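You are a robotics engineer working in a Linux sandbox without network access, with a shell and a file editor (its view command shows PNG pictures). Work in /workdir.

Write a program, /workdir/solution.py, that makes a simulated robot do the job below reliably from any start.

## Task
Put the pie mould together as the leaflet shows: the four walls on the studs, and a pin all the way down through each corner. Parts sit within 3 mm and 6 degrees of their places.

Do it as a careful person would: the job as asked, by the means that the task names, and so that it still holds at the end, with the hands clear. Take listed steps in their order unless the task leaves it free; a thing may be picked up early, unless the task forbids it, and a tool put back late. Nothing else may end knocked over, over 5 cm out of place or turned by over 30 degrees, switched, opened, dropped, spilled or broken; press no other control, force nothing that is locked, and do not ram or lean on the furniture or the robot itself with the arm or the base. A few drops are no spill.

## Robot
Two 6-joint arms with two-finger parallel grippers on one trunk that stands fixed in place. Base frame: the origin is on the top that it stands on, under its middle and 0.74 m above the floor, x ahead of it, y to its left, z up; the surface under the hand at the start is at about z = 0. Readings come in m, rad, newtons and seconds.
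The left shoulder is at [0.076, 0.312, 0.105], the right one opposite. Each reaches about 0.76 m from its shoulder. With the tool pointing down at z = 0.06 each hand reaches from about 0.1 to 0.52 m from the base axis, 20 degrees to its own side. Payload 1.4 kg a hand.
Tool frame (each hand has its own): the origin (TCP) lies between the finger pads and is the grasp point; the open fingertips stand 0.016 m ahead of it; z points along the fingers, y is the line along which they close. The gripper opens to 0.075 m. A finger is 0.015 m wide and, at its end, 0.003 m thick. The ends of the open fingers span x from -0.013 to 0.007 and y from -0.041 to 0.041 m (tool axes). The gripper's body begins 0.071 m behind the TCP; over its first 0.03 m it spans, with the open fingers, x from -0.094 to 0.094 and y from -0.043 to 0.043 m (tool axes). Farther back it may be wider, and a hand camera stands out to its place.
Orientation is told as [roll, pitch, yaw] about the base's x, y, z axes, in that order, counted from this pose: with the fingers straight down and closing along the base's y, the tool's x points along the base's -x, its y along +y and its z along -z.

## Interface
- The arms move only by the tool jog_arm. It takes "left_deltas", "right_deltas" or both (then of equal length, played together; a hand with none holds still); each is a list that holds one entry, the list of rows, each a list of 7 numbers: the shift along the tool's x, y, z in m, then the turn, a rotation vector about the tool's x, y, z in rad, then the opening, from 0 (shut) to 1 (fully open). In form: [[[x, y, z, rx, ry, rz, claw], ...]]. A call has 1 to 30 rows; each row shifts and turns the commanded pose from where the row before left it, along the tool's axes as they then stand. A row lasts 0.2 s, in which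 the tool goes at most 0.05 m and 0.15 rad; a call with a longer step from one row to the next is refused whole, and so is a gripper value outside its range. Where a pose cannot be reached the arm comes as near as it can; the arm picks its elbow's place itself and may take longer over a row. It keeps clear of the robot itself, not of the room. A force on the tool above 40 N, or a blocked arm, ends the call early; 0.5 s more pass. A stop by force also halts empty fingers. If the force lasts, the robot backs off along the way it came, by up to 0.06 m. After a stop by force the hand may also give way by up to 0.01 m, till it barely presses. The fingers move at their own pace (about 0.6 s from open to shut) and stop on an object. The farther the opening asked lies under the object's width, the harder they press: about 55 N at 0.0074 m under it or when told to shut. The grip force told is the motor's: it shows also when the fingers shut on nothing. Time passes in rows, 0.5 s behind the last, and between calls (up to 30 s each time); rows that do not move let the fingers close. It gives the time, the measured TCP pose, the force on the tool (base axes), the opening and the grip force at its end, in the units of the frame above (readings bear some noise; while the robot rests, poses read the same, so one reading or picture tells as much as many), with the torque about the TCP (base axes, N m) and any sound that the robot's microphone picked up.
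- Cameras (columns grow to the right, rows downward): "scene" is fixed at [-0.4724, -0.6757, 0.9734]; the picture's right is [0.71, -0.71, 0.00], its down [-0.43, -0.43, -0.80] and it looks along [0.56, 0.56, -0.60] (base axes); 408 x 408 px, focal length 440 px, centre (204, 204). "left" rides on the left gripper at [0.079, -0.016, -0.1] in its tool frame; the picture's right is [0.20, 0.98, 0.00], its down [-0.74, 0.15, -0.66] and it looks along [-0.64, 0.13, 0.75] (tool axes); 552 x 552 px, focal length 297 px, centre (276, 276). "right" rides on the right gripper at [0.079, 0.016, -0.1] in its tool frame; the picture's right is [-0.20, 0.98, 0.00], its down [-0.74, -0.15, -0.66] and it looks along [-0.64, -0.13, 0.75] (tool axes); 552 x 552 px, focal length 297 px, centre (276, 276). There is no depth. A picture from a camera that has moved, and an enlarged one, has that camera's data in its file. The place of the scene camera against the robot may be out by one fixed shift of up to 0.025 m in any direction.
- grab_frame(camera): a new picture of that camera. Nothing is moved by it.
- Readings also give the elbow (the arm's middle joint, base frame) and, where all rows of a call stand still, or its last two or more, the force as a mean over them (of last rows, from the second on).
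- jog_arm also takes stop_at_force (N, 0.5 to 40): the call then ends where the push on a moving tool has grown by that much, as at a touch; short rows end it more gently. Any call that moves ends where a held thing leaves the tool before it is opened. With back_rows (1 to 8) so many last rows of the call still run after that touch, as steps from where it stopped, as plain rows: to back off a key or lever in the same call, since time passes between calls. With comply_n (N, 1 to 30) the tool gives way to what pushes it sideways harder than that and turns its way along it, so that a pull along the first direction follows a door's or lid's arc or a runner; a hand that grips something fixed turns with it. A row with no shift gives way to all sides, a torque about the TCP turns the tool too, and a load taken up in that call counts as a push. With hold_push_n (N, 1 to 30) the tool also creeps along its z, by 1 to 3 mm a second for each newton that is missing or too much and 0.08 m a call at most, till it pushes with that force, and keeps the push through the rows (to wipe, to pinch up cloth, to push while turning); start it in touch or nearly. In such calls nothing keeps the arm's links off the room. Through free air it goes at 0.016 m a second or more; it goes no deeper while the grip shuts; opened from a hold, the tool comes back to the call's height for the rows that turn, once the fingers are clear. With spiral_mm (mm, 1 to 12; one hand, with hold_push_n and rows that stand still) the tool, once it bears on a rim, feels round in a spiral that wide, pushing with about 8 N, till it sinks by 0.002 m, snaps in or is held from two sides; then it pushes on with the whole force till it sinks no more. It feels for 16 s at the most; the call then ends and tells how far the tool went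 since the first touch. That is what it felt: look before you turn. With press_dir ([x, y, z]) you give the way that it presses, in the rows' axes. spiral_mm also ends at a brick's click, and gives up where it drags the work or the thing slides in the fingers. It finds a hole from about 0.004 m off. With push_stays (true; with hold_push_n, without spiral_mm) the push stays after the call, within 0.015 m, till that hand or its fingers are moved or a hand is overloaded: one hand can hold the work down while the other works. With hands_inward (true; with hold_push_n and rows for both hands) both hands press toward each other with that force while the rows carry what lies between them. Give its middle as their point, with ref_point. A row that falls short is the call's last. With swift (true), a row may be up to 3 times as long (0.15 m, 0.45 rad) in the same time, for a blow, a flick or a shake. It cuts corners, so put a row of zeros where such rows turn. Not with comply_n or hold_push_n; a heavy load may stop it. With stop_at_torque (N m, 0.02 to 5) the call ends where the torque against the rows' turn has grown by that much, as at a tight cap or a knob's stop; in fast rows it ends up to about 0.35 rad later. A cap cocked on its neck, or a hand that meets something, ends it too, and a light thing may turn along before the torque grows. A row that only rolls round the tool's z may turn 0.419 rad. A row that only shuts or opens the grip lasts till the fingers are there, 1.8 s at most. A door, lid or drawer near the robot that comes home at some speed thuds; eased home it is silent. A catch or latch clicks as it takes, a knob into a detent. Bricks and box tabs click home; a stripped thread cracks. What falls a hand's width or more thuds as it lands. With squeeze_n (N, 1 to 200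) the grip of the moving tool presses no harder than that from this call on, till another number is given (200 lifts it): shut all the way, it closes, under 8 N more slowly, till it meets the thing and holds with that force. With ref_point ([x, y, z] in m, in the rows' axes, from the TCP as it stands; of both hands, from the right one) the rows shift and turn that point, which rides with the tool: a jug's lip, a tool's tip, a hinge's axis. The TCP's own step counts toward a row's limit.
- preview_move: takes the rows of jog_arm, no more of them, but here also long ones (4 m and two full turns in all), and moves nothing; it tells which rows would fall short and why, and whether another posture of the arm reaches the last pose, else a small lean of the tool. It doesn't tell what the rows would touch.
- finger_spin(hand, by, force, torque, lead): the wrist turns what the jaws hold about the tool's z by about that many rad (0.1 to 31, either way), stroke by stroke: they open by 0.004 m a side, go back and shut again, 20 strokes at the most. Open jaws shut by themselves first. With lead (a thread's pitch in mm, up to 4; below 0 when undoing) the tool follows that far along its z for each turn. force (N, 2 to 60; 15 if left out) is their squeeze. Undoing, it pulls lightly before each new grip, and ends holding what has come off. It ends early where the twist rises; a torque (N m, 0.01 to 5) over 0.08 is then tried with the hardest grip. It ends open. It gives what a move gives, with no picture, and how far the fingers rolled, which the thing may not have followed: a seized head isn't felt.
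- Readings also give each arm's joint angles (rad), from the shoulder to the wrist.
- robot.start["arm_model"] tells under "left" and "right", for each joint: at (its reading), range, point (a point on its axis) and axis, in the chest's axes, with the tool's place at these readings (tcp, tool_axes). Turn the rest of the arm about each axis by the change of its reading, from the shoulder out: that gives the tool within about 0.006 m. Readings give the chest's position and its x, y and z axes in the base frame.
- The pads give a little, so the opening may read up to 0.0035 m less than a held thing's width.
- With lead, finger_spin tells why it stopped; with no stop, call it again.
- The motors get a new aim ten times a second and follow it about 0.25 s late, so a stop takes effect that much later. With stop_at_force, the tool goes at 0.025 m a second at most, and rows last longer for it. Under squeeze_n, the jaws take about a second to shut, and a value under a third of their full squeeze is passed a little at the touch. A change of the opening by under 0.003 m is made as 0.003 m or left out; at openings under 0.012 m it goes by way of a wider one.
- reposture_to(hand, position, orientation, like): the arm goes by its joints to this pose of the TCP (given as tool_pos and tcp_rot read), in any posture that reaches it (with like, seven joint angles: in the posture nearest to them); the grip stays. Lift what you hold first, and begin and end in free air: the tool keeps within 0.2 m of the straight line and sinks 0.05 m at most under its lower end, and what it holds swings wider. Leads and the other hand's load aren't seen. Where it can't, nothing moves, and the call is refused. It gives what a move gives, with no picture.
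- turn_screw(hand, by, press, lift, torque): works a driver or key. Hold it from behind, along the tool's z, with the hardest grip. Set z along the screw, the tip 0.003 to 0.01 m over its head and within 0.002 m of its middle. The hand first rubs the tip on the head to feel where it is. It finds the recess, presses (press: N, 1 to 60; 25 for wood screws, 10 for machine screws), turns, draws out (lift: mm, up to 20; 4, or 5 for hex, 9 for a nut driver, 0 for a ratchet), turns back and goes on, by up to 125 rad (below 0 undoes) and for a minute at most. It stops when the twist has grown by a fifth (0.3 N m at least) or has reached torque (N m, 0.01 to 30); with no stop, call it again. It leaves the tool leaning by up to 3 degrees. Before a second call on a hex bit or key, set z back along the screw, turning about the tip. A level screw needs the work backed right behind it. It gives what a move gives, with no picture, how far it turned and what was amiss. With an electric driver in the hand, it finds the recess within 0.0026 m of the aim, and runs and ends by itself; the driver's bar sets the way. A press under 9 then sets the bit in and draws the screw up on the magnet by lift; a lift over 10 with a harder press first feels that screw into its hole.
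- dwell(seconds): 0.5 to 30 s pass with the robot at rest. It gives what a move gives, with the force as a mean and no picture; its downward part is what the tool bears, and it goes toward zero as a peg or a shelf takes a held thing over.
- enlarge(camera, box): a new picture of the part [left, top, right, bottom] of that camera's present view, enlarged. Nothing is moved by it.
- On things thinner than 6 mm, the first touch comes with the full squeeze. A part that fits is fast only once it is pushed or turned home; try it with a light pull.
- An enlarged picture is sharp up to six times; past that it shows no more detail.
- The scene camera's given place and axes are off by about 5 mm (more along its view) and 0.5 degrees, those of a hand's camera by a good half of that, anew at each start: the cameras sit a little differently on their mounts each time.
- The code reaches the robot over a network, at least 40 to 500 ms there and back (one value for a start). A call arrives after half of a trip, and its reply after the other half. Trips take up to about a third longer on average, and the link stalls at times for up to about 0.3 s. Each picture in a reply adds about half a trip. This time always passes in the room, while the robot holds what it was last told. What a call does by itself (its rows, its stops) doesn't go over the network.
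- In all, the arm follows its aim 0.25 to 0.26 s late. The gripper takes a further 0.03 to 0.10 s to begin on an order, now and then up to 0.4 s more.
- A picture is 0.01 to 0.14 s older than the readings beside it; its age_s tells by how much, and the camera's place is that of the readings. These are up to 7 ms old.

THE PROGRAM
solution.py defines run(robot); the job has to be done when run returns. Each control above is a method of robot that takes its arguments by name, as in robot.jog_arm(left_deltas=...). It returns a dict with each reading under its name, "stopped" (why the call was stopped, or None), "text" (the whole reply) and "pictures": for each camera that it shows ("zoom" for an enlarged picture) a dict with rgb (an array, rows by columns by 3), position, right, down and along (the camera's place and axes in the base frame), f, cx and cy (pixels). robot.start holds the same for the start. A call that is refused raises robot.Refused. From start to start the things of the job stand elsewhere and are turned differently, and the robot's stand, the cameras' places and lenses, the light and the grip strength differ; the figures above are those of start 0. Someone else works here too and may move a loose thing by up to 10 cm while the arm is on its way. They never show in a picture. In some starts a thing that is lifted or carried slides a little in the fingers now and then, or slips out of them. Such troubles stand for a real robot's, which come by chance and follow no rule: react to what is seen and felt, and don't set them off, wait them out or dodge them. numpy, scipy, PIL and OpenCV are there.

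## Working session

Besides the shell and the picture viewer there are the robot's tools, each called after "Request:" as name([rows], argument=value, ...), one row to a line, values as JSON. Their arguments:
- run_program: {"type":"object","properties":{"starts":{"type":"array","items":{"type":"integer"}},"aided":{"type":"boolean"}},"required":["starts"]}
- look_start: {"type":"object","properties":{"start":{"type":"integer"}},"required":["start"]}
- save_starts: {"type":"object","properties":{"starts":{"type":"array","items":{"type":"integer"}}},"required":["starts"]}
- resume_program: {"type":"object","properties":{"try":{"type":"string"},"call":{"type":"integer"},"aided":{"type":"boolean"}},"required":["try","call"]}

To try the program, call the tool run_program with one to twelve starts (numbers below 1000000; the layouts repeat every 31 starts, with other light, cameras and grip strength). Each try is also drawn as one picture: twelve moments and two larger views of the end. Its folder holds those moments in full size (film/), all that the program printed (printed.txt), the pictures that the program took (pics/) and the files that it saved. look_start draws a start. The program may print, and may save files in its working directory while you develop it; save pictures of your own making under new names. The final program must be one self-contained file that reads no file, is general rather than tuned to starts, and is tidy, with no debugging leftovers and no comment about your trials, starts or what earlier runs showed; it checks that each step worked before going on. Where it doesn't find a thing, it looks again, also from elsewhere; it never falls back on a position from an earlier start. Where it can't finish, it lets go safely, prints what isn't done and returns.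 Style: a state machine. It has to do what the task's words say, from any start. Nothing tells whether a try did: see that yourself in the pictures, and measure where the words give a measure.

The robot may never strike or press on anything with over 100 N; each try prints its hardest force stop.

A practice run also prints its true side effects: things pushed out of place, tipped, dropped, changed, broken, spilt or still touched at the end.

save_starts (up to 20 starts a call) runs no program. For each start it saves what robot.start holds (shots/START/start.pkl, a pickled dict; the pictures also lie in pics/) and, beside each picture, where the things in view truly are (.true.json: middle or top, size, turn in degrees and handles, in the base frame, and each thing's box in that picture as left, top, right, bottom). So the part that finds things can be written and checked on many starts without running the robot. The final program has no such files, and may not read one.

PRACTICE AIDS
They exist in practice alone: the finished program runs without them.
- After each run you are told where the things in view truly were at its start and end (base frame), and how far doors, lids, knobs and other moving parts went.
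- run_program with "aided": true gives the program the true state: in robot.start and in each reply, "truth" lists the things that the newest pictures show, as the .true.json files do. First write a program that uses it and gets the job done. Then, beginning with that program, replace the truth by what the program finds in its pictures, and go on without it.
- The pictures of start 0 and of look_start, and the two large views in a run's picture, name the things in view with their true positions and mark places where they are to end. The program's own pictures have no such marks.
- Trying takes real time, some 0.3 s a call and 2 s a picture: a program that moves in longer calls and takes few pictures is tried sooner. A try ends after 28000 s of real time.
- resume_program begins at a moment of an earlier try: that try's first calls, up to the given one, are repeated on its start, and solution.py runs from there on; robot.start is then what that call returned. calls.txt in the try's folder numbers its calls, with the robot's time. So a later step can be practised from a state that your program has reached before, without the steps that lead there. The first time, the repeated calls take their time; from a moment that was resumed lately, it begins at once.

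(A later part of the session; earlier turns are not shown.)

```bash
cd /workdir; cat src/c_vision.py src/d_filter.py
```

```text
# ------------------------------------------------------------------ matching outlines to edges

BEARINGS = 12


class Lens:
    """A camera's pose and projection, and the pixels that the robot itself doesn't cover."""

    def __init__(self, T, f, centre, size):
        self.pose, self.f, self.centre, self.size = T, f, np.array(centre) - 0.5, size
        self.uncover()

    def uncover(self):
        self.free, self._maps = np.ones((self.size, self.size), np.uint8), {}

    def pixels(self, points):
        return points[..., :2] / np.maximum(points[..., 2:], 1e-4) * self.f + self.centre

    def shows(self, pixels):
        cell = np.clip(np.round(pixels), 0, self.size - 1).astype(int)
        inside = ((pixels > 2) & (pixels < self.size - 3)).all(-1)
        return inside & (self.free[cell[..., 1], cell[..., 0]] > 0)

    def cover(self, pieces, balls=np.zeros((0, 4))):
        """Mask convex pieces and balls."""
        back = inv(self.pose)
        for piece in pieces:
            piece = apply(back, piece)
            if piece[:, Z].min() > 0.01:
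                hull = cv2.convexHull(np.round(self.pixels(piece)).astype(np.int32))
                cv2.fillConvexPoly(self.free, hull, 0)
                cv2.polylines(self.free, [hull], True, 0, int(0.022 * self.f) + 1)
        balls = carry(back, balls)
        for ball in balls[balls[:, Z] > balls[:, 3]]:
            cv2.circle(self.free, self.pixels(ball[:3]).astype(int).tolist(),
                       int(ball[3] / ball[Z] * self.f), 0, -1)

    def cover_edges(self, outline):
        half = 0.5 * outline.spacing[:, None] * outline.tangents
        strokes = np.stack([outline.pixels - half, outline.pixels + half], 1)
        cv2.polylines(self.free, list(np.round(strokes).astype(np.int32)), False, 0, 3)


class View(Lens):
    """A picture, the arms' readings when it was taken, and the edge maps that are made from it."""

    def __init__(self, picture, arm, state):
        self.rgb, self.arm, self.state = np.asarray(picture['rgb'], np.uint8), arm, state
        super().__init__(arm.camera.pose, picture['f'], (picture['cx'], picture['cy']), len(self.rgb))
        lab = cv2.cvtColor(self.rgb.astype(np.float32) / 255, cv2.COLOR_RGB2Lab)
        self.lab = cv2.GaussianBlur(lab * np.float32([1, 1.3, 1.3]), (0, 0), 0.7)

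    def edge_maps(self, reach):
        if reach not in self._maps:
            self._maps[reach] = (127 * self.bearing_maps(np.eye(4), reach)).astype(np.int8)
        return self._maps[reach]

    def bearing_maps(self, plane, reach):
        """For each bearing in a plane: how clearly an edge that runs so passes within reach."""
        gx, gy = cv2.Sobel(self.lab, cv2.CV_32F, 1, 0) / 8, cv2.Sobel(self.lab, cv2.CV_32F, 0, 1) / 8
        cos2, sin2 = (gy * gy - gx * gx).sum(2), -2 * (gx * gy).sum(2)
        power = np.hypot(cos2, sin2) + 1e-6
        strength, cos2, sin2 = power / (power + 16) * self.free, cos2 / power, sin2 / power
        u, v = ((np.arange(self.size) - self.centre[:, None]) / self.f).astype(np.float32)
        maps = []
        for way in (plane @ turn(Z, np.arange(BEARINGS) * np.pi / BEARINGS))[:, :3, X].astype(np.float32):
            x, y = way[X] - u * way[Z], way[Y] - v[:, None] * way[Z]
            agreement = (cos2 * (x * x - y * y) + sin2 * (2 * x * y)) / (x * x + y * y + 1e-9)
            edges = cv2.dilate(strength * np.exp(3 * agreement - 3), np.ones((2 * int(0.7 * reach) + 1,) * 2))
            maps.append(cv2.GaussianBlur(edges, (0, 0), 0.7 * reach))
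        maps = np.array(maps)
        maps -= 0.7 * maps.mean(0)
        maps[:, [0, -1]] = maps[:, :, [0, -1]] = 0
        return maps


def bearing_of(ways):
    return np.round(np.arctan2(ways[:, Y], ways[:, X]) * BEARINGS / np.pi).astype(int) % BEARINGS


class Outline:
    """The edge points of a shape at a pose that a camera sees past the screens (other bodies)."""

    def __init__(self, lens, shape, at, screens=(), clip=True):
        T = inv(lens.pose) @ at
        eye = inv(T)[:3, 3]
        own = shape.outline(eye)
        seen = apply(T, own)
        keep = np.flatnonzero((seen[:, Z] > 0.02) & (lens.shows(lens.pixels(seen)) | (not clip)))
        keep = keep[~shape.hides(eye, own[keep])]
        for screen in screens:
            back = inv(screen.pose) @ lens.pose
            keep = keep[~screen.shape.hides(back[:3, 3], apply(back, seen[keep]))]
        own, seen = own[keep], seen[keep]
        self.group, self.pixels, self.scale = shape.group[keep], lens.pixels(seen), lens.f / seen[:, Z]
        slope = np.concatenate([np.tile(np.eye(2), (len(keep), 1, 1)),
                                -seen[:, :2, None] / seen[:, None, 2:]], 2) @ T[:3, :3]
        tangent = np.einsum('nij,nj->ni', slope, shape.along[keep])
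        length = norm(tangent) + 1e-9
        self.tangents = tangent / length[:, None]
        self.normals = self.tangents[:, ::-1] * (-1, 1)
        self.weight = np.minimum(1, 1.2 * length)
        self.spacing = shape.step * self.weight * self.scale
        slope = slope * self.scale[:, None, None]
        self.motion = np.concatenate([slope, np.cross(own[:, None], slope)], 2)
        self.pull = np.einsum('ni,nij->nj', self.normals, self.motion)

    def trust(self, found, blur=0.0):
        """Weights of the points' offsets; points on one edge share much of their error."""
        found = found * self.weight
        crowd = np.bincount(self.group, found, 1)[self.group]
        return found / (1 + crowd / 10) / (0.6 + blur ** 2 + (0.4 * MM * self.scale) ** 2)

    def peaks(self, view, reach):
        """Offsets and strengths of the edges that cross each point's normal."""
        steps = np.arange(-reach - 0.5, reach + 0.75, 0.5)
        profile = 0
        for aside in (-1, 0, 1):
            at = (self.pixels + aside * self.tangents)[:, None] + steps[:, None] * self.normals[:, None]
            profile = profile + cv2.remap(view.lab, at.astype(np.float32), None, cv2.INTER_LINEAR,
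                                          borderMode=cv2.BORDER_REPLICATE)
        slope = norm(profile[:, 2:] - profile[:, :-2]) / 3
        before, here, after = slope[:, :-2], slope[:, 1:-1], slope[:, 2:]
        top = (here > before) & (here >= after)
        offsets = steps[2:-2] + top * 0.25 * (before - after) / np.minimum(before - 2 * here + after, -1e-6)
        # An edge in the picture belongs to the nearest of the model's parallel edges.
        across = self.normals @ self.pixels.T - (self.normals * self.pixels).sum(1)[:, None]
        along = abs(self.tangents @ self.pixels.T - (self.tangents * self.pixels).sum(1)[:, None])
        rival = ((abs(self.normals @ self.normals.T) > 0.97) & (along < 0.6 * self.spacing[:, None])
                 & (abs(across) > 0.3 + 0.12 * along))
        high = np.where(rival & (across > 0), across, 99).min(1)[:, None] / 2
        low = np.where(rival & (across < 0), across, -99).max(1)[:, None] / 2
        clear = np.clip(np.minimum(high, -low)[:, 0] / 1.5, 0.3, 1)
        return offsets, top * here ** 2 / (here ** 2 + 9) * (offsets < high) * (offsets > low), clear


@dataclass
class Fit:
    """A pose, what the edges tell about it, and which share of how many edge points was found."""
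    pose: np.ndarray
    information: np.ndarray
    gradient: np.ndarray
    quality: float = 0.0
    count: float = 0.0

    @property
    def seen(self):
        return self.count > 15 and self.quality > 0.42


def rough_fit(views, shape, T, cov, screens, rng):
    """Random search within the covariance for the pose whose outline lies best on edges."""
    for _ in range(2):
        root = np.linalg.cholesky(cov + 1e-14 * np.eye(6))
        outlines = {view: Outline(view, shape, T, screens, clip=len(views) > 1) for view in views}
        outlines = {view: outline for view, outline in outlines.items() if len(outline.weight) >= 8}
        if not outlines:
            break
        motions = np.vstack([outline.motion for outline in outlines.values()]) @ root
        wander = np.sqrt(np.median((motions ** 2).sum(2)))
        some = slice(None, None, max(1, len(motions) // (90 + 40 * len(outlines))))
        tries = rng.standard_normal((int(np.clip(150 * wander, 400, 4000)), 6))
        tries[0] = 0
        for step in (0.35, 0.2, 0.1, 0.05, 0):
            score = weight = 0
            for view, outline in outlines.items():
                moved = tries.astype(np.float32) @ (outline.motion[some] @ root).reshape(-1, 6).T
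                at = outline.pixels[some] + moved.reshape(len(tries), -1, 2)
                at = np.clip(at + 0.5, 0, view.size - 1).astype(np.int32)
                maps = view.edge_maps(4 if wander > 20 else 2)
                found = maps[bearing_of(outline.tangents[some]), at[..., 1], at[..., 0]]
                score, weight = score + found @ outline.weight[some], weight + outline.weight[some].sum()
            best = tries[np.argsort(0.003 * (tries ** 2).sum(1) - score / weight / 127)[:16]]
            tries = np.vstack([best, np.repeat(best, 25, 0) + step * rng.standard_normal((400, 6))])
        T, cov = T @ from_twist(root @ best[0]), cov * (5 / wander) ** 2
        if wander < 10:
            break
    return T


def fine_fit(views, shape, T, expected, cov, screens):
    """Pull the outline onto the edges near it, against the expected pose and its covariance."""
    prior = np.linalg.inv(cov + 1e-14 * np.eye(6))
    for least_blur in (2.5, 1.6, 1.1, 0.8):
        sights = []
        for view in views:
            outline = Outline(view, shape, T, screens)
            if len(outline.weight) >= 8:
                blur = max(least_blur, np.sqrt(least_blur) * 0.3 * MM * np.median(outline.scale))
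                sights.append((outline, blur, *outline.peaks(view, int(3 * blur + 1))))
        if not sights:
            return Fit(T, np.zeros((6, 6)), np.zeros(6))
        drawn, step = prior @ to_twist(inv(T) @ expected), np.zeros(6)
        for _ in range(4):
            information = gradient = found = count = 0
            for outline, blur, offsets, strength, clear in sights:
                match = strength * np.exp(-0.5 * ((offsets - (outline.pull @ step)[:, None]) / blur) ** 2)
                total = match.sum(1) + 1e-9
                pull = outline.pull.T * outline.trust(clear * total / (total + 0.15), blur - 0.8)
                information = information + pull @ outline.pull
                gradient = gradient + pull @ ((match * offsets).sum(1) / total)
                found, count = found + match.max(1) @ (outline.weight * clear), count + outline.weight @ clear
            step = np.linalg.solve(information + prior, gradient + drawn)
        T = T @ from_twist(step)
    return Fit(T, information, gradient - information @ step, found / count, count)


def fit_shape(views, shape, T, cov, screens, rng):
    return fine_fit(views, shape, rough_fit(views, shape, T, cov, screens, rng), T, cov, screens)


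class Chart:
    """Views laid over each other on level planes; edges at a plane's height line up on it."""
    CELL, LAYER, BORDER = 0.004, 0.006, 60

    def __init__(self, views, low, high):
        self.low, self._levels, self.sheets = np.array(low), {}, {}
        self.cells = ((high - self.low) / self.CELL).astype(int)
        for view in views:
            grey = np.clip((42 - norm(view.lab[..., 1:])) / 24, 0, 1)
            maps = np.vstack([view.bearing_maps(inv(view.pose), 2), grey[None]])
            self.sheets[view] = (127 * maps + 128).astype(np.uint8)

    def level(self, layer):
        """Edge maps, and last a map of how far the colour is from wood's."""
        if layer not in self._levels:
            axes = (low + self.CELL * np.arange(-self.BORDER, count + self.BORDER)
                    for low, count in zip(self.low, self.cells))
            points = np.insert(np.stack(np.meshgrid(*axes), -1), Z, layer * self.LAYER, -1)
            total, weight = 0, np.float32(0.3)
            for view, sheets in self.sheets.items():
                seen = apply(inv(view.pose), points)
                pixels = view.pixels(seen).astype(np.float32)
                share = np.float32(view.shows(pixels) * np.minimum(1, 0.4 / norm(seen)) ** 3)
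                maps = np.float32([cv2.remap(sheet, pixels, None, cv2.INTER_NEAREST) for sheet in sheets])
                total, weight = total + share * (maps - 128), weight + share
            self._levels[layer] = total / (127 * weight)
        return self._levels[layer]

    def search(self, shape, rest, grey, count, turning=np.pi):
        """The best (score, pose) for a shape that rests like this, anywhere and turned up to so far."""
        points, along = apply(rest, shape.points), shape.along @ rest[:3, :3].T
        above = inv(rest)[:3] @ (0.02, 0.03, 1, 1)
        level = (abs(along[:, Z]) < 0.3) & (points[:, Z] < 0.09)
        keep = np.flatnonzero(level & ~shape.hides(above, shape.outline(above)))
        keep = keep[np.linspace(0, len(keep) - 1, min(len(keep), 70)).astype(int)]
        low, high = shape.boxes[0]
        face = apply(rest, low + (high - low) * np.random.default_rng(0).uniform(0.1, 0.9, (16, 3)))
        points = np.vstack([points[keep], face[face[:, Z] < 0.09]])
        weights = np.where(np.arange(len(points)) < len(keep), 1 / len(keep), grey / (len(points) - len(keep)))
        layers = np.round(points[:, Z] / self.LAYER).astype(int)
        columns, rows = self.cells
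        steps = 2 * int(turning * (160 * norm(points[:, :2]).max() + 4))
        best, best_heading = np.full((rows, columns), -1, np.float32), np.zeros((rows, columns))
        for angle in np.linspace(-turning, turning, steps, endpoint=False):
            cells = np.round(apply(turn(Z, angle), points) / self.CELL).astype(int) + self.BORDER
            channels = np.full(len(points), -1)
            channels[:len(keep)] = bearing_of(apply(turn(Z, angle), along[keep]))
            score = np.zeros((rows, columns), np.float32)
            for (x, y, _), layer, channel, weight in zip(cells, layers, channels, weights):
                cv2.scaleAdd(self.level(layer)[channel, y:y + rows, x:x + columns], weight, score, score)
            best_heading[score > best] = angle
            best = np.maximum(best, score)
        found = []
        for _ in range(count):
            y, x = np.unravel_index(best.argmax(), best.shape)
            place = shift(*(self.low + self.CELL * np.array((x, y)))) @ turn(Z, best_heading[y, x])
            found.append((best[y, x], place @ rest))
            cv2.circle(best, (int(x), int(y)), 7, -1, -1)
        return found


# ------------------------------------------------------------------ what is known, and how well

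JOINT_OFFSET = np.array([0.7, 0.8, 0.9, 3.0, 2.4, 3.4]) * DEG
JOINT_WANDER = np.array([0.08, 0.12, 0.15, 0.25, 0.2, 0.25]) * DEG


class Body:
    """Something with an uncertain pose relative to its parent (None: the base frame)."""

    def __init__(self, belief, parent, T, cov, shape=None):
        self.parent, self.local, self.shape, self.slot = parent, T, shape, None
        self.block = belief.add(self, cov)

    @property
    def pose(self):
        return self.local if self.parent is None else self.parent.pose @ self.local

    def motion(self, size):
        """How its pose (as a twist in the base frame) depends on the filter's states."""
        J = np.zeros((6, size)) if self.parent is None else self.parent.motion(size)
        J[:, self.block] += adjoint(self.pose)
        return J

    def correct(self, change):
        self.local = self.local @ from_twist(change[self.block])


class Arm:
    """An arm whose true joint angles are its readings, a fixed offset and a part that wanders."""

    def __init__(self, belief, name, q):
        self.name, self.side, self.q, self.belief = name, SIDES[name], q, belief
        self.offset, self.wander = np.zeros(6), np.zeros(6)
        self.block = belief.add(self, np.diag(np.r_[JOINT_OFFSET, JOINT_WANDER] ** 2))
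        self.stand = Body(belief, None, shift(z=-2 * MM) @ turn(Y, -0.5 * DEG),
                          spread((11, 6, 3), (0.45, 0.55, 0.01)))
        self.camera = Body(belief, self, MOUNTS[name], spread(3, 0.35))
        self.opening, self.load = FULL_OPENING, None

    @property
    def error(self):
        return self.offset + self.wander

    @property
    def pose(self):
        return self.pose_at(self.q)

    def pose_at(self, q):
        return self.stand.pose @ forward(self.side, q + self.error)

    def solve(self, T):
        """The joint readings at which the tool truly stands at T."""
        return inverse(self.side, inv(self.stand.pose) @ T) - self.error

    def hand(self):
        """Balls of the hand and what it holds, in the tool frame."""
        balls = hand_balls(self.side, self.opening)
        if self.load is None:
            return balls
        return np.vstack([balls, carry(self.load.local, self.load.shape.balls)])

    def balls(self, q, hand):
        return carry(self.stand.pose, arm_balls(self.side, q + self.error, hand))

    def motion(self, size):
        frames = joint_frames(self.side, self.q + self.error)
        screws = [adjoint(self.stand.pose @ frame)[:, 3 + axis] for frame, (axis, _) in zip(frames, LINKS)]
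        J = self.stand.motion(size)
        J[:, self.block] = np.tile(np.transpose(screws), 2)
        return J

    def correct(self, change):
        self.offset = self.offset + change[self.block][:6]
        self.wander = self.wander + change[self.block][6:]

    def stumble(self):
        """Allow that the joints have wandered much farther than they mostly do."""
        self.belief.fade(self.block[6:], 1, np.diag((4 * JOINT_WANDER) ** 2))

    def moved_to(self, q):
        kept = np.exp(-norm(q - self.q) / 1.5 - 0.003)
        self.q, self.wander = q, kept * self.wander
        self.belief.fade(self.block[6:], kept, np.diag(JOINT_WANDER ** 2) * (1 - kept ** 2))


class Belief:
    """Kalman filter over the errors of all arms and bodies."""

    def __init__(self):
        self.members, self.cov = [], np.zeros((0, 0))

    def add(self, member, cov):
        block = len(self.cov) + np.arange(len(cov))
        self.members.append(member)
        self.cov = np.pad(self.cov, (0, len(cov)))
        self.fade(block, 0, cov)
        return block

    def fade(self, block, kept, cov):
        self.cov[block] *= kept
        self.cov[:, block] *= kept
        self.cov[np.ix_(block, block)] += cov

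    def put(self, body, parent, T, cov):
        body.parent, body.local = parent, T
        self.fade(body.block, 0, cov)

    def loosen(self, body, cov):
        self.fade(body.block, 1, cov)

    def relate(self, a, b):
        """b's pose in a's frame, and how its twist depends on the states."""
        size = len(self.cov)
        return inv(a.pose) @ b.pose, adjoint(inv(b.pose)) @ (b.motion(size) - a.motion(size))

    def doubt(self, a, b):
        G = self.relate(a, b)[1]
        return G @ self.cov @ G.T

    def fuse(self, a, b, fit):
        """Take in a measurement of b's pose, made with a taken to be where it is believed."""
        measured = inv(a.pose) @ fit.pose
        damping = np.linalg.inv(np.eye(6) + fit.information @ spread(0.12, 0.08))
        information, gradient = damping @ fit.information, damping @ fit.gradient
        change = np.zeros(len(self.cov))
        for _ in range(3):
            T, G = self.relate(a, b)
            miss = to_twist(inv(measured) @ T) - G @ change
            step = self.gain(G, information) @ (gradient - information @ miss) - change
            change += step
            for member in self.members:
                member.correct(step)
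        self.learn(G, information)

    def gain(self, G, information):
        return self.cov @ G.T @ np.linalg.inv(np.eye(6) + information @ G @ self.cov @ G.T)

    def learn(self, G, information):
        cov = self.cov - self.gain(G, information) @ information @ G @ self.cov
        self.cov = (cov + cov.T) / 2
```

```bash
cd /workdir; cat dev/dbg.py; cat dev/f8.py; cat dev/mock.py | head -150
```

```text
# ---- development logging
import pickle, time, traceback
LOG=open('log.txt','w');DUMP=[];CLOCK=[0.];TR={}
def log(*a):print('%6.1f'%CLOCK[0],*a,file=LOG,flush=True)
def tw(T):return ' '.join('%.1f'%v for v in to_twist(T)/[MM,MM,MM,DEG,DEG,DEG])
def nm(b):return NAMES[b.shape].replace('mould ','').replace(' wall','')+str(b.block[0]//6-8)
def key(sh):return [k for k in NAMES].index(sh)
def wrap(cls,name,after=None,before=None):
    f=getattr(cls,name)
    def g(*a,**k):
        x=before(*a,**k) if before else None
        r=f(*a,**k)
        if after:after(r,x,*a,**k)
        return r
    g.__name__=name;setattr(cls,name,g)
def _cap(v,x,sc,arm,points=None):
    v.n=len(DUMP);DUMP.append(dict(png=cv2.imencode('.png',v.rgb)[1],f=v.f,c=v.centre+.5,free=cv2.imencode('.png',v.free)[1],arm=arm.name,state=v.state,t=CLOCK[0],truth=TR.get('t'),obs=[]))
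wrap(Scene,'capture',_cap)
def _ob0(sc,v,b,slack=None):return b.pose,v.arm.camera.pose,sc.belief.doubt(v.arm.camera,b),[(key(o.shape),o.pose) for o in sc.besides(b)],[(key(o.shape),o.local) for o in sc.fitted()]
QUIET=[False]
def _ob(f,x,sc,v,b,slack=None):
    DUMP[v.n]['obs'].append(dict(shape=key(b.shape),prior=x[0],cam=x[1],cov=x[2],screens=x[3],fitted=x[4],pose=f.pose,q=f.quality,n=f.count,slack=slack,held=isinstance(b.parent,Arm)))
    if not QUIET[0]:log('   v%d %s x%.1f %s q%.2f n%d%s d[%s]'%(v.n,v.arm.name[0],v.f/297,nm(b),f.quality,f.count,'' if f.seen else ' UNSEEN',tw(inv(x[0])@f.pose)),('hold[%s]'%tw(b.local@JOB.step.grip.pose)) if isinstance(b.parent,Arm) else '')
wrap(Scene,'observe',_ob,_ob0)
def _d1(r,x,sc,*a,**k):
    QUIET[0]=False
    for b in sc.bodies:log('   found',nm(b),corners(b).mean(0).round(3),'yaw %.0f tilt %.0f'%(heading(b.pose)/DEG,np.arctan2(b.pose[2,1],b.pose[2,2])/DEG),b.slot,'on',b.parent and nm(b.parent))
wrap(Scene,'discover',_d1,lambda *a,**k:QUIET.__setitem__(0,True))
def _ti(r,x,rig,reply):
    CLOCK[0]=reply['time_s'];rig.last=reply
    if reply['stopped']:log('   STOP',reply['stopped'])
wrap(Rig,'_take_in',_ti)
def _gl(r,x,rig,arm,T,*a,**k):log('   glide',arm.name[0],'miss',((arm.pose-T)[:3,3]*1000).round(1),'%.1fdeg'%(size_of(inv(T)@arm.pose)[1]/DEG),'F',np.round(rig.last[arm.name+'_contact_force']))
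wrap(Rig,'glide',_gl)
wrap(Job,'grasp',None,lambda j,arm,part,g:log('  grasp',arm.name,nm(part),'grip[%s]'%tw(g.pose),g.opening,'up' if g.upright else 'gnd' if g.grounded else 'flange'))
wrap(Rig,'grip',lambda r,x,rig,arm,o,**k:log('   grip',arm.name[0],o,'->',rig.last[arm.name+'_grip_width'],rig.last[arm.name+'_gripper_force']))
wrap(Planner,'route',lambda r,x,p,arm,goal:log('   route',arm.name[0],len(r),goal.round(2)))
def _so(r,x,sc,part,holder,places,*a):
    if holder.shape is FLOOR and not QUIET[0]:T=inv(holder.pose)@part.pose;S=min(places,key=lambda S:norm((S-T)[:3,3]));log('   berth',nm(part),r,tw(inv(S)@T))
wrap(Scene,'berth',_so)
_fs=fit_shape;LF=[None]
def fit_shape(*a):LF[0]=_fs(*a);return LF[0]
def _sits(r,x,sc,v,p):
    f=LF[0];log('   sits v%d'%v.n,nm(p),r,'q%.2f n%d d[%s] spin %.0f'%(f.quality,f.count,tw(inv(p.pose)@f.pose),heading(p.local)/DEG))
    DUMP[v.n]['obs'].append(dict(shape=key(p.shape),prior=p.pose,cam=v.pose,cov=None,screens=[(key(o.shape),o.pose) for o in sc.besides(p)],fitted=[],pose=f.pose,q=f.quality,n=f.count,slack=None,held=False))
wrap(Scene,'sits',_sits)
def _st(name):
    def b(j):
        s=j.step;log(name.upper(),*([nm(s.part),s.arm.name,'slot',s.slot,'cost %.1f'%s.cost,'grip[%s]'%tw(s.grip.pose),s.grip.opening] if s and name in('fetch','line_up','hand_over','set_aside') else []))
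    return b
for _n in('survey','fetch','hand_over','set_aside','line_up','lower','check','inspect','recover','give_up','finish'):wrap(Job,_n,None,_st(_n))
_print=print
def print(*a,**k):
    if 'file' not in k:log('PRINT',*a)
    _print(*a,**k)
class Proxy:
    def __init__(s,r):s.r=r;s.start=r.start;s.Refused=r.Refused;s.n=0
    def __getattr__(s,name):
        def call(**k):
            r=getattr(s.r,name)(**k);s.n+=1;TR['t']=r.get('truth')
            if 'sound' in r.get('text','').lower() or 'hear' in r.get('text','').lower():log('   SOUND',[l for l in r['text'].splitlines() if 'sound' in l.lower() or 'hear' in l.lower()])
            return r
        return call
def run(robot):
    global JOB
    JOB=Job(Proxy(robot))
    try:JOB.run()
    except Exception:log(traceback.format_exc());_print(traceback.format_exc()[-600:])
    finally:
        log('cpu',time.process_time());pickle.dump(DUMP,open('dump.pkl','wb'))
exec(open('/workdir/dev/mock.py').read())
def scene_at(r,i,shape=None):
    """scene as the program believed it at view i (first obs), arms at rest"""
    D=loadrun(r.replace('.','_start'));o=[o for o in D[i]['obs'] if shape is None or SH[o['shape']] is shape][-1]
    R=Fake(0,0);R.start=pickle.load(open('/workdir/shots/1/start.pkl','rb'));sc=Scene(R)
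    for a in sc.rig.arms:a.stand.local=shift(.005,0,0);a.q=mirrored(a,REST);sc.rig.aim[a]=sc.rig.told[a]=forward(a.side,a.q)
    for k,T in o['screens']:sc.add(SH[k],T,spread(1,1))
    return sc,sc.add(SH[o['shape']],o['pose'],spread(1,1))
def why(sc,part,N=6):
    P=Planner(sc)
    for arm in sc.rig.arms:
        c=P.pick_costs(arm,part,part.pose);print(arm.name,'feasible',(c<np.inf).sum(),np.sort(c)[:4].round(1))
        grips=GRIPS[part.shape];tools=part.pose@np.array([g.pose for g in grips])
        ways=pick_way(arm,part.shape,tools,[g.upright for g in grips]);q=arm.solve(ways);room=np.where(tools[:,2,2]>-.5,-2,joint_room(q).min(0))
        for i in np.argsort(-room)[:N]:
            g=grips[i];gp=P.gaps(arm,q[:,i],hand_balls(arm.side,g.opening),sc.besides(part)) if room[i]>-.5 else None
            print('   room %.2f'%room[i],'gnd' if g.grounded else 'up' if g.upright else 'fl',q[0,i].round(2),joint_room(q[:,i]).round(2),gp if gp is None else (gp*1000).round(0),'cost %.1f'%c[i])
if __name__=='__main__' and len(sys.argv)>2:
    sc,p=scene_at(sys.argv[1],int(sys.argv[2]));print(to_twist(p.pose));why(sc,p)
exec(open('/workdir/dev/lib.py').read())
def layout(s):
    out=[]
    for f in glob.glob(f'/workdir/shots/{s}/pics/*.true.json'):
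        j=json.load(open(f));j=j if isinstance(j,list) else j.get('things',j)
        for t in j:
            if 'mould' in t['name'] and not any(u['name']==t['name'] and norm(np.array(u['centre'])-t['centre'])<.02 for u in out):out.append(t)
    if s==27:out.append(dict(name='short mould wall',centre=[.14,-.397,.01],yaw=88,tilt=90,foot_top_z=0))
    if s==13:out=[t for t in out if 'wall' not in t['name']]+[dict(name=n+' mould wall',centre=c,yaw=y,tilt=0,foot_top_z=0) for n,c,y in[('long',(.415,-.313,.043),-86),('short',(.219,.192,.043),31),('short',(.466,-.302,.043),116),('long',(.449,.295,.043),97)]]
    return out
def mock(s):
    r=Fake(0,0);r.start=pickle.load(open(f'/workdir/shots/{s}/start.pkl','rb'));sc=Scene(r);c=spread(1,1)
    for a in sc.rig.arms:a.stand.local=np.eye(4);a.q=mirrored(a,REST);sc.rig.aim[a]=sc.rig.told[a]=forward(a.side,a.q)
    for t in layout(s):
        n=t['name'];T=true_pose(t)
        if 'floor' in n:sc.add(FLOOR,T,c)
        elif 'leaflet' in n:sc.add(LEAFLET,T@LEAFLET_REST,c)
        elif 'board' in n:sc.add(BOARDS[1 if 'pale' in n else -1],T,c)
        elif 'wall' in n:
            sh=LONG_WALL if 'long' in n else SHORT_WALL;ft=t['foot_top_z']
            Ts=[true_pose(dict(t,tilt=k*t['tilt'])) for k in(1,-1)]
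            if t['tilt']>60:T=Ts[1] if t['tilt'] in(95,100) else Ts[0]
            sc.add(sh,T,c)
    for b in sc.every(*STANDS):
        for T in b.pose@STANDS[b.shape]:sc.add(PIN,T,c)
    return sc
_mock=mock
def mock(s):
    if s<1000:return _mock(s)
    rng=np.random.default_rng(s);base=s%31
    sc=_mock(base)
    for w in sc.every(*WALLS):sc.bodies.remove(w)
    fl=sc.floor
    for _ in range(200):
        T=shift(*(fl.pose[:2,3]+rng.uniform(-.04,.04,2)))@turn(Z,rng.uniform(0,6.3))
        if body_gaps(carry(T,FLOOR.balls)+(0,0,.004,0),sc.besides(fl)).min()>.0039 and .2<T[0,3]<.41:fl.local=T;break
    for side in(1,-1):
      for sh in WALLS:
        for k in range(5000):
            tilt=0 if rng.random()<.7 else rng.choice(TILTS[sh][1:])
            x,y=rng.uniform(.13,.51),side*rng.uniform(.05,.6 if side>0 else .48)
            if np.hypot(x-.06,y-.3*side)>.5 or np.hypot(x-.06,y-.3*side)<.11:continue
            T=shift(x,y)@turn(Z,rng.uniform(0,6.3))@resting(sh,tilt)
            for b in sc.every(*STANDS):
                if (abs(apply(inv(b.pose)@T,sh.corners)[:,:2])<(.16,.145)).all():T[2,3]+=.012
            bl=carry(T,sh.balls)+(0,0,.003,0)
            if min(norm(bl[:,:2]-(.06,.3*side)).min()-.06,norm(bl[:,:2]).min()-.08)>0 and body_gaps(bl,sc.bodies).min()>.002 and body_gaps(bl+(0,0,.02,0),sc.every(*NEEDED)).min()>.012 and sc._has_room(sh,T,sc.every(*NEEDED)):
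                sc.add(sh,T,spread(1,1));break
    return sc
```

```bash
cd /workdir; cat dev/m1.py; cat dev/lib.py; cat dev/mrand.sh; grep -n "PRINT" runs/020_start50/log.txt | head; grep -n "^ *[0-9.]* [A-Z]" runs/020_start58/log.txt | cut -c1-170 | head -80
```

```text
exec(open('/workdir/dev/mock.py').read())
import os;os.chdir(os.environ.get('MOCKDIR','/workdir/tmp'));exec(open('/workdir/dev/dbg.py').read())
G={}
wrap(Job,'grasp',None,lambda j,arm,part,g:G.__setitem__(arm,g.width))
wrap(Job,'let_go',None,lambda j,arm,o:G.__setitem__(arm,0))
Scene.sits=lambda sc,v,p:(log('   spin',nm(p),round(heading(p.local)/DEG)),True)[1]
def selfgap(side,q,claw):
    q=q*(side,1,1,1,side,side);b=arm_balls(1,q,hand_balls(1,claw*.075));nf=len(finger_balls(.075));U=joint_frames(1,q)[1]@turn(Y,q[1])
    pts=np.vstack([apply(U,np.array([(0,y,z) for z in (0,.05,.1) for y in (-.02,.02)])),[(.06,.3,.035)]]);hb=b[LINK_BALLS:]
    d=cdist(hb[:,:3],pts)-hb[:,3:]-[.035,.035,.038,.038,.033,.033,.083]
    d[:20]+=.0073;d[20:nf]-=.012;d[nf:nf+16]-=.027
    return d.min()
class Bot:
    class Refused(Exception):pass
    def __init__(s,n):
        s.start=pickle.load(open(f'/workdir/shots/{n%31}/start.pkl','rb'));s.T={h:read_tool(s.start,h) for h in SIDES};s.w={h:.075 for h in SIDES};s.t=0
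    def jog_arm(s,**k):
        for h in SIDES:
            for r in k.get(h+'_deltas',[[]])[0]:
                assert norm(np.array(r[:3]))<.05 and norm(np.array(r[3:6]))<.15;s.T[h]=s.T[h]@from_twist(np.array(r[:6]));s.w[h]=r[6]*.075
                g=selfgap(SIDES[h],inverse(SIDES[h],s.T[h]),r[6])
                if g<.004:log('   SELF',h,round(g,3),inverse(SIDES[h],s.T[h]).round(2))
        s.t+=.2*max(len(k.get(h+'_deltas',[[]])[0]) for h in SIDES)+.8;o=dict(stopped=None,time_s=s.t)
        for a in JOB.rig.arms:
            h=a.name;o.update({h+'_tool_pos':s.T[h][:3,3],h+'_tcp_rot':Rotation.from_matrix((s.T[h]@inv(TOOL_DOWN))[:3,:3]).as_euler('xyz'),h+'_grip_width':max(s.w[h],G.get(a,0)),h+'_contact_force':[0,0,0],h+'_gripper_force':0})
        return o
def picture(rig,arm,box=None):return rig.robot.start['pictures'][arm.name]
Rig.picture=picture
def observe(sc,v,b,slack=None):
    n=len(Outline(v,b.shape,b.pose,sc.besides(b)).weight);log('   see',v.arm.name[0],nm(b),n);return Fit(b.pose,0,0,1,100)
Scene.observe=observe
for n in map(int,sys.argv[1:]):
    def discover(sc,views):
        if not sc.bodies:
            for b in mock(n).bodies:sc.add(b.shape,b.pose,spread(1,1))
            for b in sc.every(PIN):sc.seat(b)
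    Scene.discover=discover;Scene.missing=lambda sc:[] if sc.bodies else [FLOOR];log('=====',n);t0=time.time();B=Bot(n);run(B);_print(n,'sim',round(B.t),'cpu',round(time.time()-t0),'pics',len(DUMP));DUMP.clear()
import sys,pickle,glob,time,json
sys.path.insert(0,'/workdir');from tools_mont import mont
for _f in sorted(glob.glob('/workdir/src/[a-y]_*.py')): exec(compile(open(_f).read(),_f,'exec'))
cv2.setNumThreads(1);np.set_printoptions(precision=4,suppress=True,linewidth=200)
def picpose(p): return pose(Rotation.from_matrix(np.c_[p['right'],p['down'],p['along']]),p['position'])
def readpose(r,h): return pose(Rotation.from_euler('xyz',r[h+'_tcp_rot']),r[h+'_tool_pos'])@TOOL_DOWN
def draw(v,items,scale=1,mask=True):
    im=v.rgb[...,::-1].copy()
    if mask: im[(v.free>0)&(cv2.erode(v.free,np.ones((3,3),np.uint8))==0)]=(255,0,255)
    im=cv2.resize(im,None,fx=scale,fy=scale,interpolation=cv2.INTER_CUBIC)
    for it in items:
        sh,T,col=it[:3];o=Outline(v,sh,T,it[3] if len(it)>3 else ())
        for a,b in zip((o.pixels+.5)*scale-.5,o.normals):
            t=np.array([b[1],-b[0]])*1.2;cv2.line(im,tuple(((a-t)*16).astype(int).tolist()),tuple(((a+t)*16).astype(int).tolist()),col,1,cv2.LINE_AA,4)
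    return im
class Replay:
    class Refused(Exception):pass
    def __init__(s,path): s.log=pickle.load(open(path,'rb'));s.start=s.log[0][2];s.i=1
    def __getattr__(s,name):
        def call(**kw):
            n,k,r=s.log[s.i];assert n==name,(n,name,s.i);s.i+=1;return r
        return call
def truths(log):
    out=[]
    for n,k,r in log:
        for t in r.get('truth') or []:
            if 'mould' in t['name'] and not any(u['name']==t['name'] and norm(np.array(u['centre'])-t['centre'])<.02 for u in out):out.append(t)
    return out
def true_pose(t):
    n=t['name'];c=np.array(t['centre']);y=t['yaw']*DEG
    if 'floor' in n:return shift(c[0],c[1],c[2]-.0085)@turn(Z,y)
    if 'board' in n:return shift(*c[:2])@turn(Z,y+np.pi/2)
    if 'pin' in n:return shift(*c)@turn(Z,y)@shift(z=.0275)
    if 'leaflet' in n:return shift(*c[:2])@turn(Z,y+np.pi/2)@shift(x=-.0965)
    return shift(*c)@turn(Z,y+np.pi)@turn(X,t.get('tilt',0)*DEG)@shift(0,-.008,-.031)
class Fake:
    def __init__(s,shape,pose):s.shape,s.pose=shape,pose
def fakeviews(s,K={}):
    if not K:K.update(pickle.load(open('/workdir/tmp/t6.pkl','rb')))
    log=pickle.load(open(f'/workdir/runs/009_start{s}/rec.pkl','rb'));pics=[list(r['pictures'].values())[0] for n,k,r in log if n=='grab_frame'];V=[]
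    for p,(T,rgb,free) in zip(pics,K[s]):
        a=Fake(None,None);a.q=0;a.camera=Fake(None,T);v=View(p,a);v.free=free;V.append(v)
    return V,truths(log)
SH=list(NAMES)
def getview(d,cam=None):
    a=Fake(None,None);a.camera=Fake(None,np.eye(4) if cam is None else cam)
    v=View(dict(rgb=cv2.imdecode(d['png'],1),f=d['f'],cx=d['c'][0],cy=d['c'][1]),a,d['state']);v.free=cv2.imdecode(d['free'],0);return v
def scr(o):return [Fake(SH[k],T) for k,T in o['screens']]
def loadrun(r):return pickle.load(open(f'/workdir/runs/{r}/dump.pkl','rb'))
def overlay(d,scale=1,which='pose',lines=True):
    v=getview(d);im=draw(v,[],scale)
    for o in d['obs'] if lines else []:
        v.pose=o['cam'];L=Outline(v,SH[o['shape']],o[which],scr(o));col=[(255,255,0),(0,255,0),(0,255,255),(0,0,255),(0,255,0),(0,255,0),(0,255,0)][o['shape']]
        for a in (L.pixels+.5)*scale-.5:cv2.circle(im,tuple((a*16).astype(int).tolist()),10,col,-1,cv2.LINE_AA,4)
    return im
#!/bin/bash
cd /workdir; d=tmp/mock$1; shift; mkdir -p $d; OMP_NUM_THREADS=1 OPENBLAS_NUM_THREADS=1 MOCKDIR=/workdir/$d nice -n 19 python -u dev/m1.py "$@" > $d/out.txt 2>&1
53: 102.9 PRINT Setback in lower: the long wall does not sit on the studs.
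102: 149.3 PRINT Setback in fetch: no hand can get at the long wall.
104: 149.3 PRINT Setback in choose: no hand can get at the long wall.
106: 149.3 PRINT Setback in choose: no hand can get at the long wall.
108: 149.3 PRINT Setback in choose: no hand can get at the long wall.
110: 149.3 PRINT Setback in choose: no hand can get at the long wall.
112: 149.3 PRINT Setback in choose: no hand can get at the long wall.
114: 149.3 PRINT Setback in choose: no hand can get at the long wall.
116: 149.3 PRINT Setback in choose: no hand can get at the long wall.
118: 149.3 PRINT Setback in choose: no hand can get at the long wall.
1:   0.0 SURVEY
14:  34.4 FETCH long5 right slot 1 cost 0.7 grip[-8.0 0.4 53.5 0.0 150.0 0.0] 0.034
26:  81.2 LINE_UP long5 right slot 1 cost 0.7 grip[-8.0 0.4 53.5 0.0 150.0 0.0] 0.034
49: 108.1 LOWER
58: 118.8 CHECK
61: 118.8 FETCH long7 left slot 0 cost 1.6 grip[8.0 0.4 53.5 173.9 0.0 -46.6] 0.034
77: 145.4 LINE_UP long7 left slot 0 cost 1.6 grip[8.0 0.4 53.5 173.9 0.0 -46.6] 0.034
110: 189.2 LOWER
119: 199.0 CHECK
122: 199.0 FETCH short4 left slot 0 cost 13.3 grip[0.0 20.5 1.5 90.0 0.0 0.0] 0.024
137: 226.9 HAND_OVER short4 left slot 0 cost 13.3 grip[0.0 20.5 1.5 90.0 0.0 0.0] 0.024
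153: 261.4 LINE_UP short4 right slot 0 cost 13.3 grip[-2.7 0.4 55.1 166.3 0.0 -68.9] 0.034
187: 297.6 LOWER
196: 307.9 CHECK
199: 307.9 FETCH short6 right slot 1 cost 15.5 grip[0.0 20.5 1.5 0.0 127.3 -127.3] 0.014
215: 341.7 HAND_OVER short6 right slot 1 cost 15.3 grip[0.0 20.5 1.5 0.0 127.3 -127.3] 0.014
231: 381.6 LINE_UP short6 left slot 1 cost 15.3 grip[8.0 0.4 53.5 173.9 0.0 -46.6] 0.034
260: 416.5 LOWER
269: 427.6 CHECK
272: 427.6 FETCH pin10 right slot 0 cost 2.3 grip[7.8 0.0 6.5 166.3 0.0 -68.9] 0.026
283: 445.6 PRINT Setback in fetch: the pin is not where it was.
284: 445.6 RECOVER
285: 445.6 SURVEY
299: 484.0 INSPECT
310: 509.2 FETCH pin9 right slot 1 cost 2.4 grip[6.4 0.0 7.6 173.9 0.0 -46.6] 0.026
323: 531.6 LINE_UP pin9 right slot 1 cost 2.2 grip[6.4 0.0 7.6 173.9 0.0 -46.6] 0.026
344: 554.0 LOWER
354: 569.1 CHECK
357: 569.1 FETCH pin12 right slot 0 cost 2.5 grip[7.8 0.0 6.5 166.3 0.0 -68.9] 0.026
368: 590.3 PRINT Setback in fetch: the pin is not where it was.
369: 590.3 RECOVER
370: 590.3 SURVEY
384: 628.7 INSPECT
392: 644.5 FETCH pin8 left slot 3 cost 2.8 grip[-6.4 0.0 7.6 0.0 150.0 0.0] 0.026
408: 672.9 LINE_UP pin8 left slot 3 cost 2.6 grip[-6.4 0.0 7.6 0.0 150.0 0.0] 0.026
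437: 698.0 LOWER
447: 714.7 CHECK
450: 714.7 FETCH pin11 left slot 2 cost 3.1 grip[-4.6 0.0 8.3 0.0 165.0 0.0] 0.026
466: 747.1 LINE_UP pin11 left slot 2 cost 2.9 grip[-4.6 0.0 8.3 0.0 165.0 0.0] 0.026
494: 768.8 LOWER
504: 784.8 CHECK
507: 784.8 FETCH pin13 right slot 0 cost 4.5 grip[7.8 0.0 6.5 166.3 0.0 -68.9] 0.026
518: 802.9 PRINT Setback in fetch: the pin is not where it was.
519: 802.9 RECOVER
520: 802.9 SURVEY
534: 841.2 INSPECT
544: 856.1 FETCH pin14 right slot 0 cost 2.2 grip[7.8 0.0 6.5 166.3 0.0 -68.9] 0.026
561: 883.6 PRINT Setback in fetch: the fingers missed the pin.
562: 883.6 RECOVER
563: 883.6 FETCH pin14 right slot 0 cost 2.5 grip[7.8 0.0 6.5 166.3 0.0 -68.9] 0.026
573: 899.3 PRINT Setback in fetch: the pin is not where it was.
574: 899.3 RECOVER
575: 899.3 SURVEY
589: 936.4 INSPECT
603: 961.1 FETCH pin15 right slot 0 cost 9.3 grip[6.4 0.0 7.6 173.9 0.0 -46.6] 0.026
613: 978.9 PRINT Setback in fetch: the pin is not where it was.
614: 978.9 RECOVER
615: 978.9 SURVEY
629:1015.7 INSPECT
639:1030.3 FETCH pin16 right slot 0 cost 3.2 grip[7.8 0.0 6.5 166.3 0.0 -68.9] 0.026
650:1050.7 PRINT Setback in fetch: the pin is not where it was.
651:1050.7 RECOVER
652:1050.7 SURVEY
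666:1087.3 INSPECT
680:1111.4 FETCH pin17 right slot 0 cost 3.1 grip[7.8 0.0 6.5 166.3 0.0 -68.9] 0.026
690:1129.0 PRINT Setback in fetch: the pin is not where it was.
691:1129.0 RECOVER
692:1129.0 SURVEY
706:1166.0 INSPECT
720:1189.1 FETCH pin18 right slot 0 cost 3.0 grip[7.8 0.0 6.5 166.3 0.0 -68.9] 0.026
730:1204.4 PRINT Setback in fetch: the pin is not where it was.
731:1204.4 RECOVER
732:1204.4 SURVEY
746:1240.5 INSPECT
756:1254.5 FETCH pin19 right slot 0 cost 3.7 grip[7.8 0.0 6.5 166.3 0.0 -68.9] 0.026
775:1286.2 PRINT Setback in fetch: the fingers missed the pin.
776:1286.2 RECOVER
777:1286.2 FETCH pin19 right slot 0 cost 3.1 grip[7.8 0.0 6.5 166.3 0.0 -68.9] 0.026
796:1319.8 LINE_UP pin19 right slot 0 cost 3.1 grip[7.8 0.0 6.5 166.3 0.0 -68.9] 0.026
829:1352.1 LOWER
```

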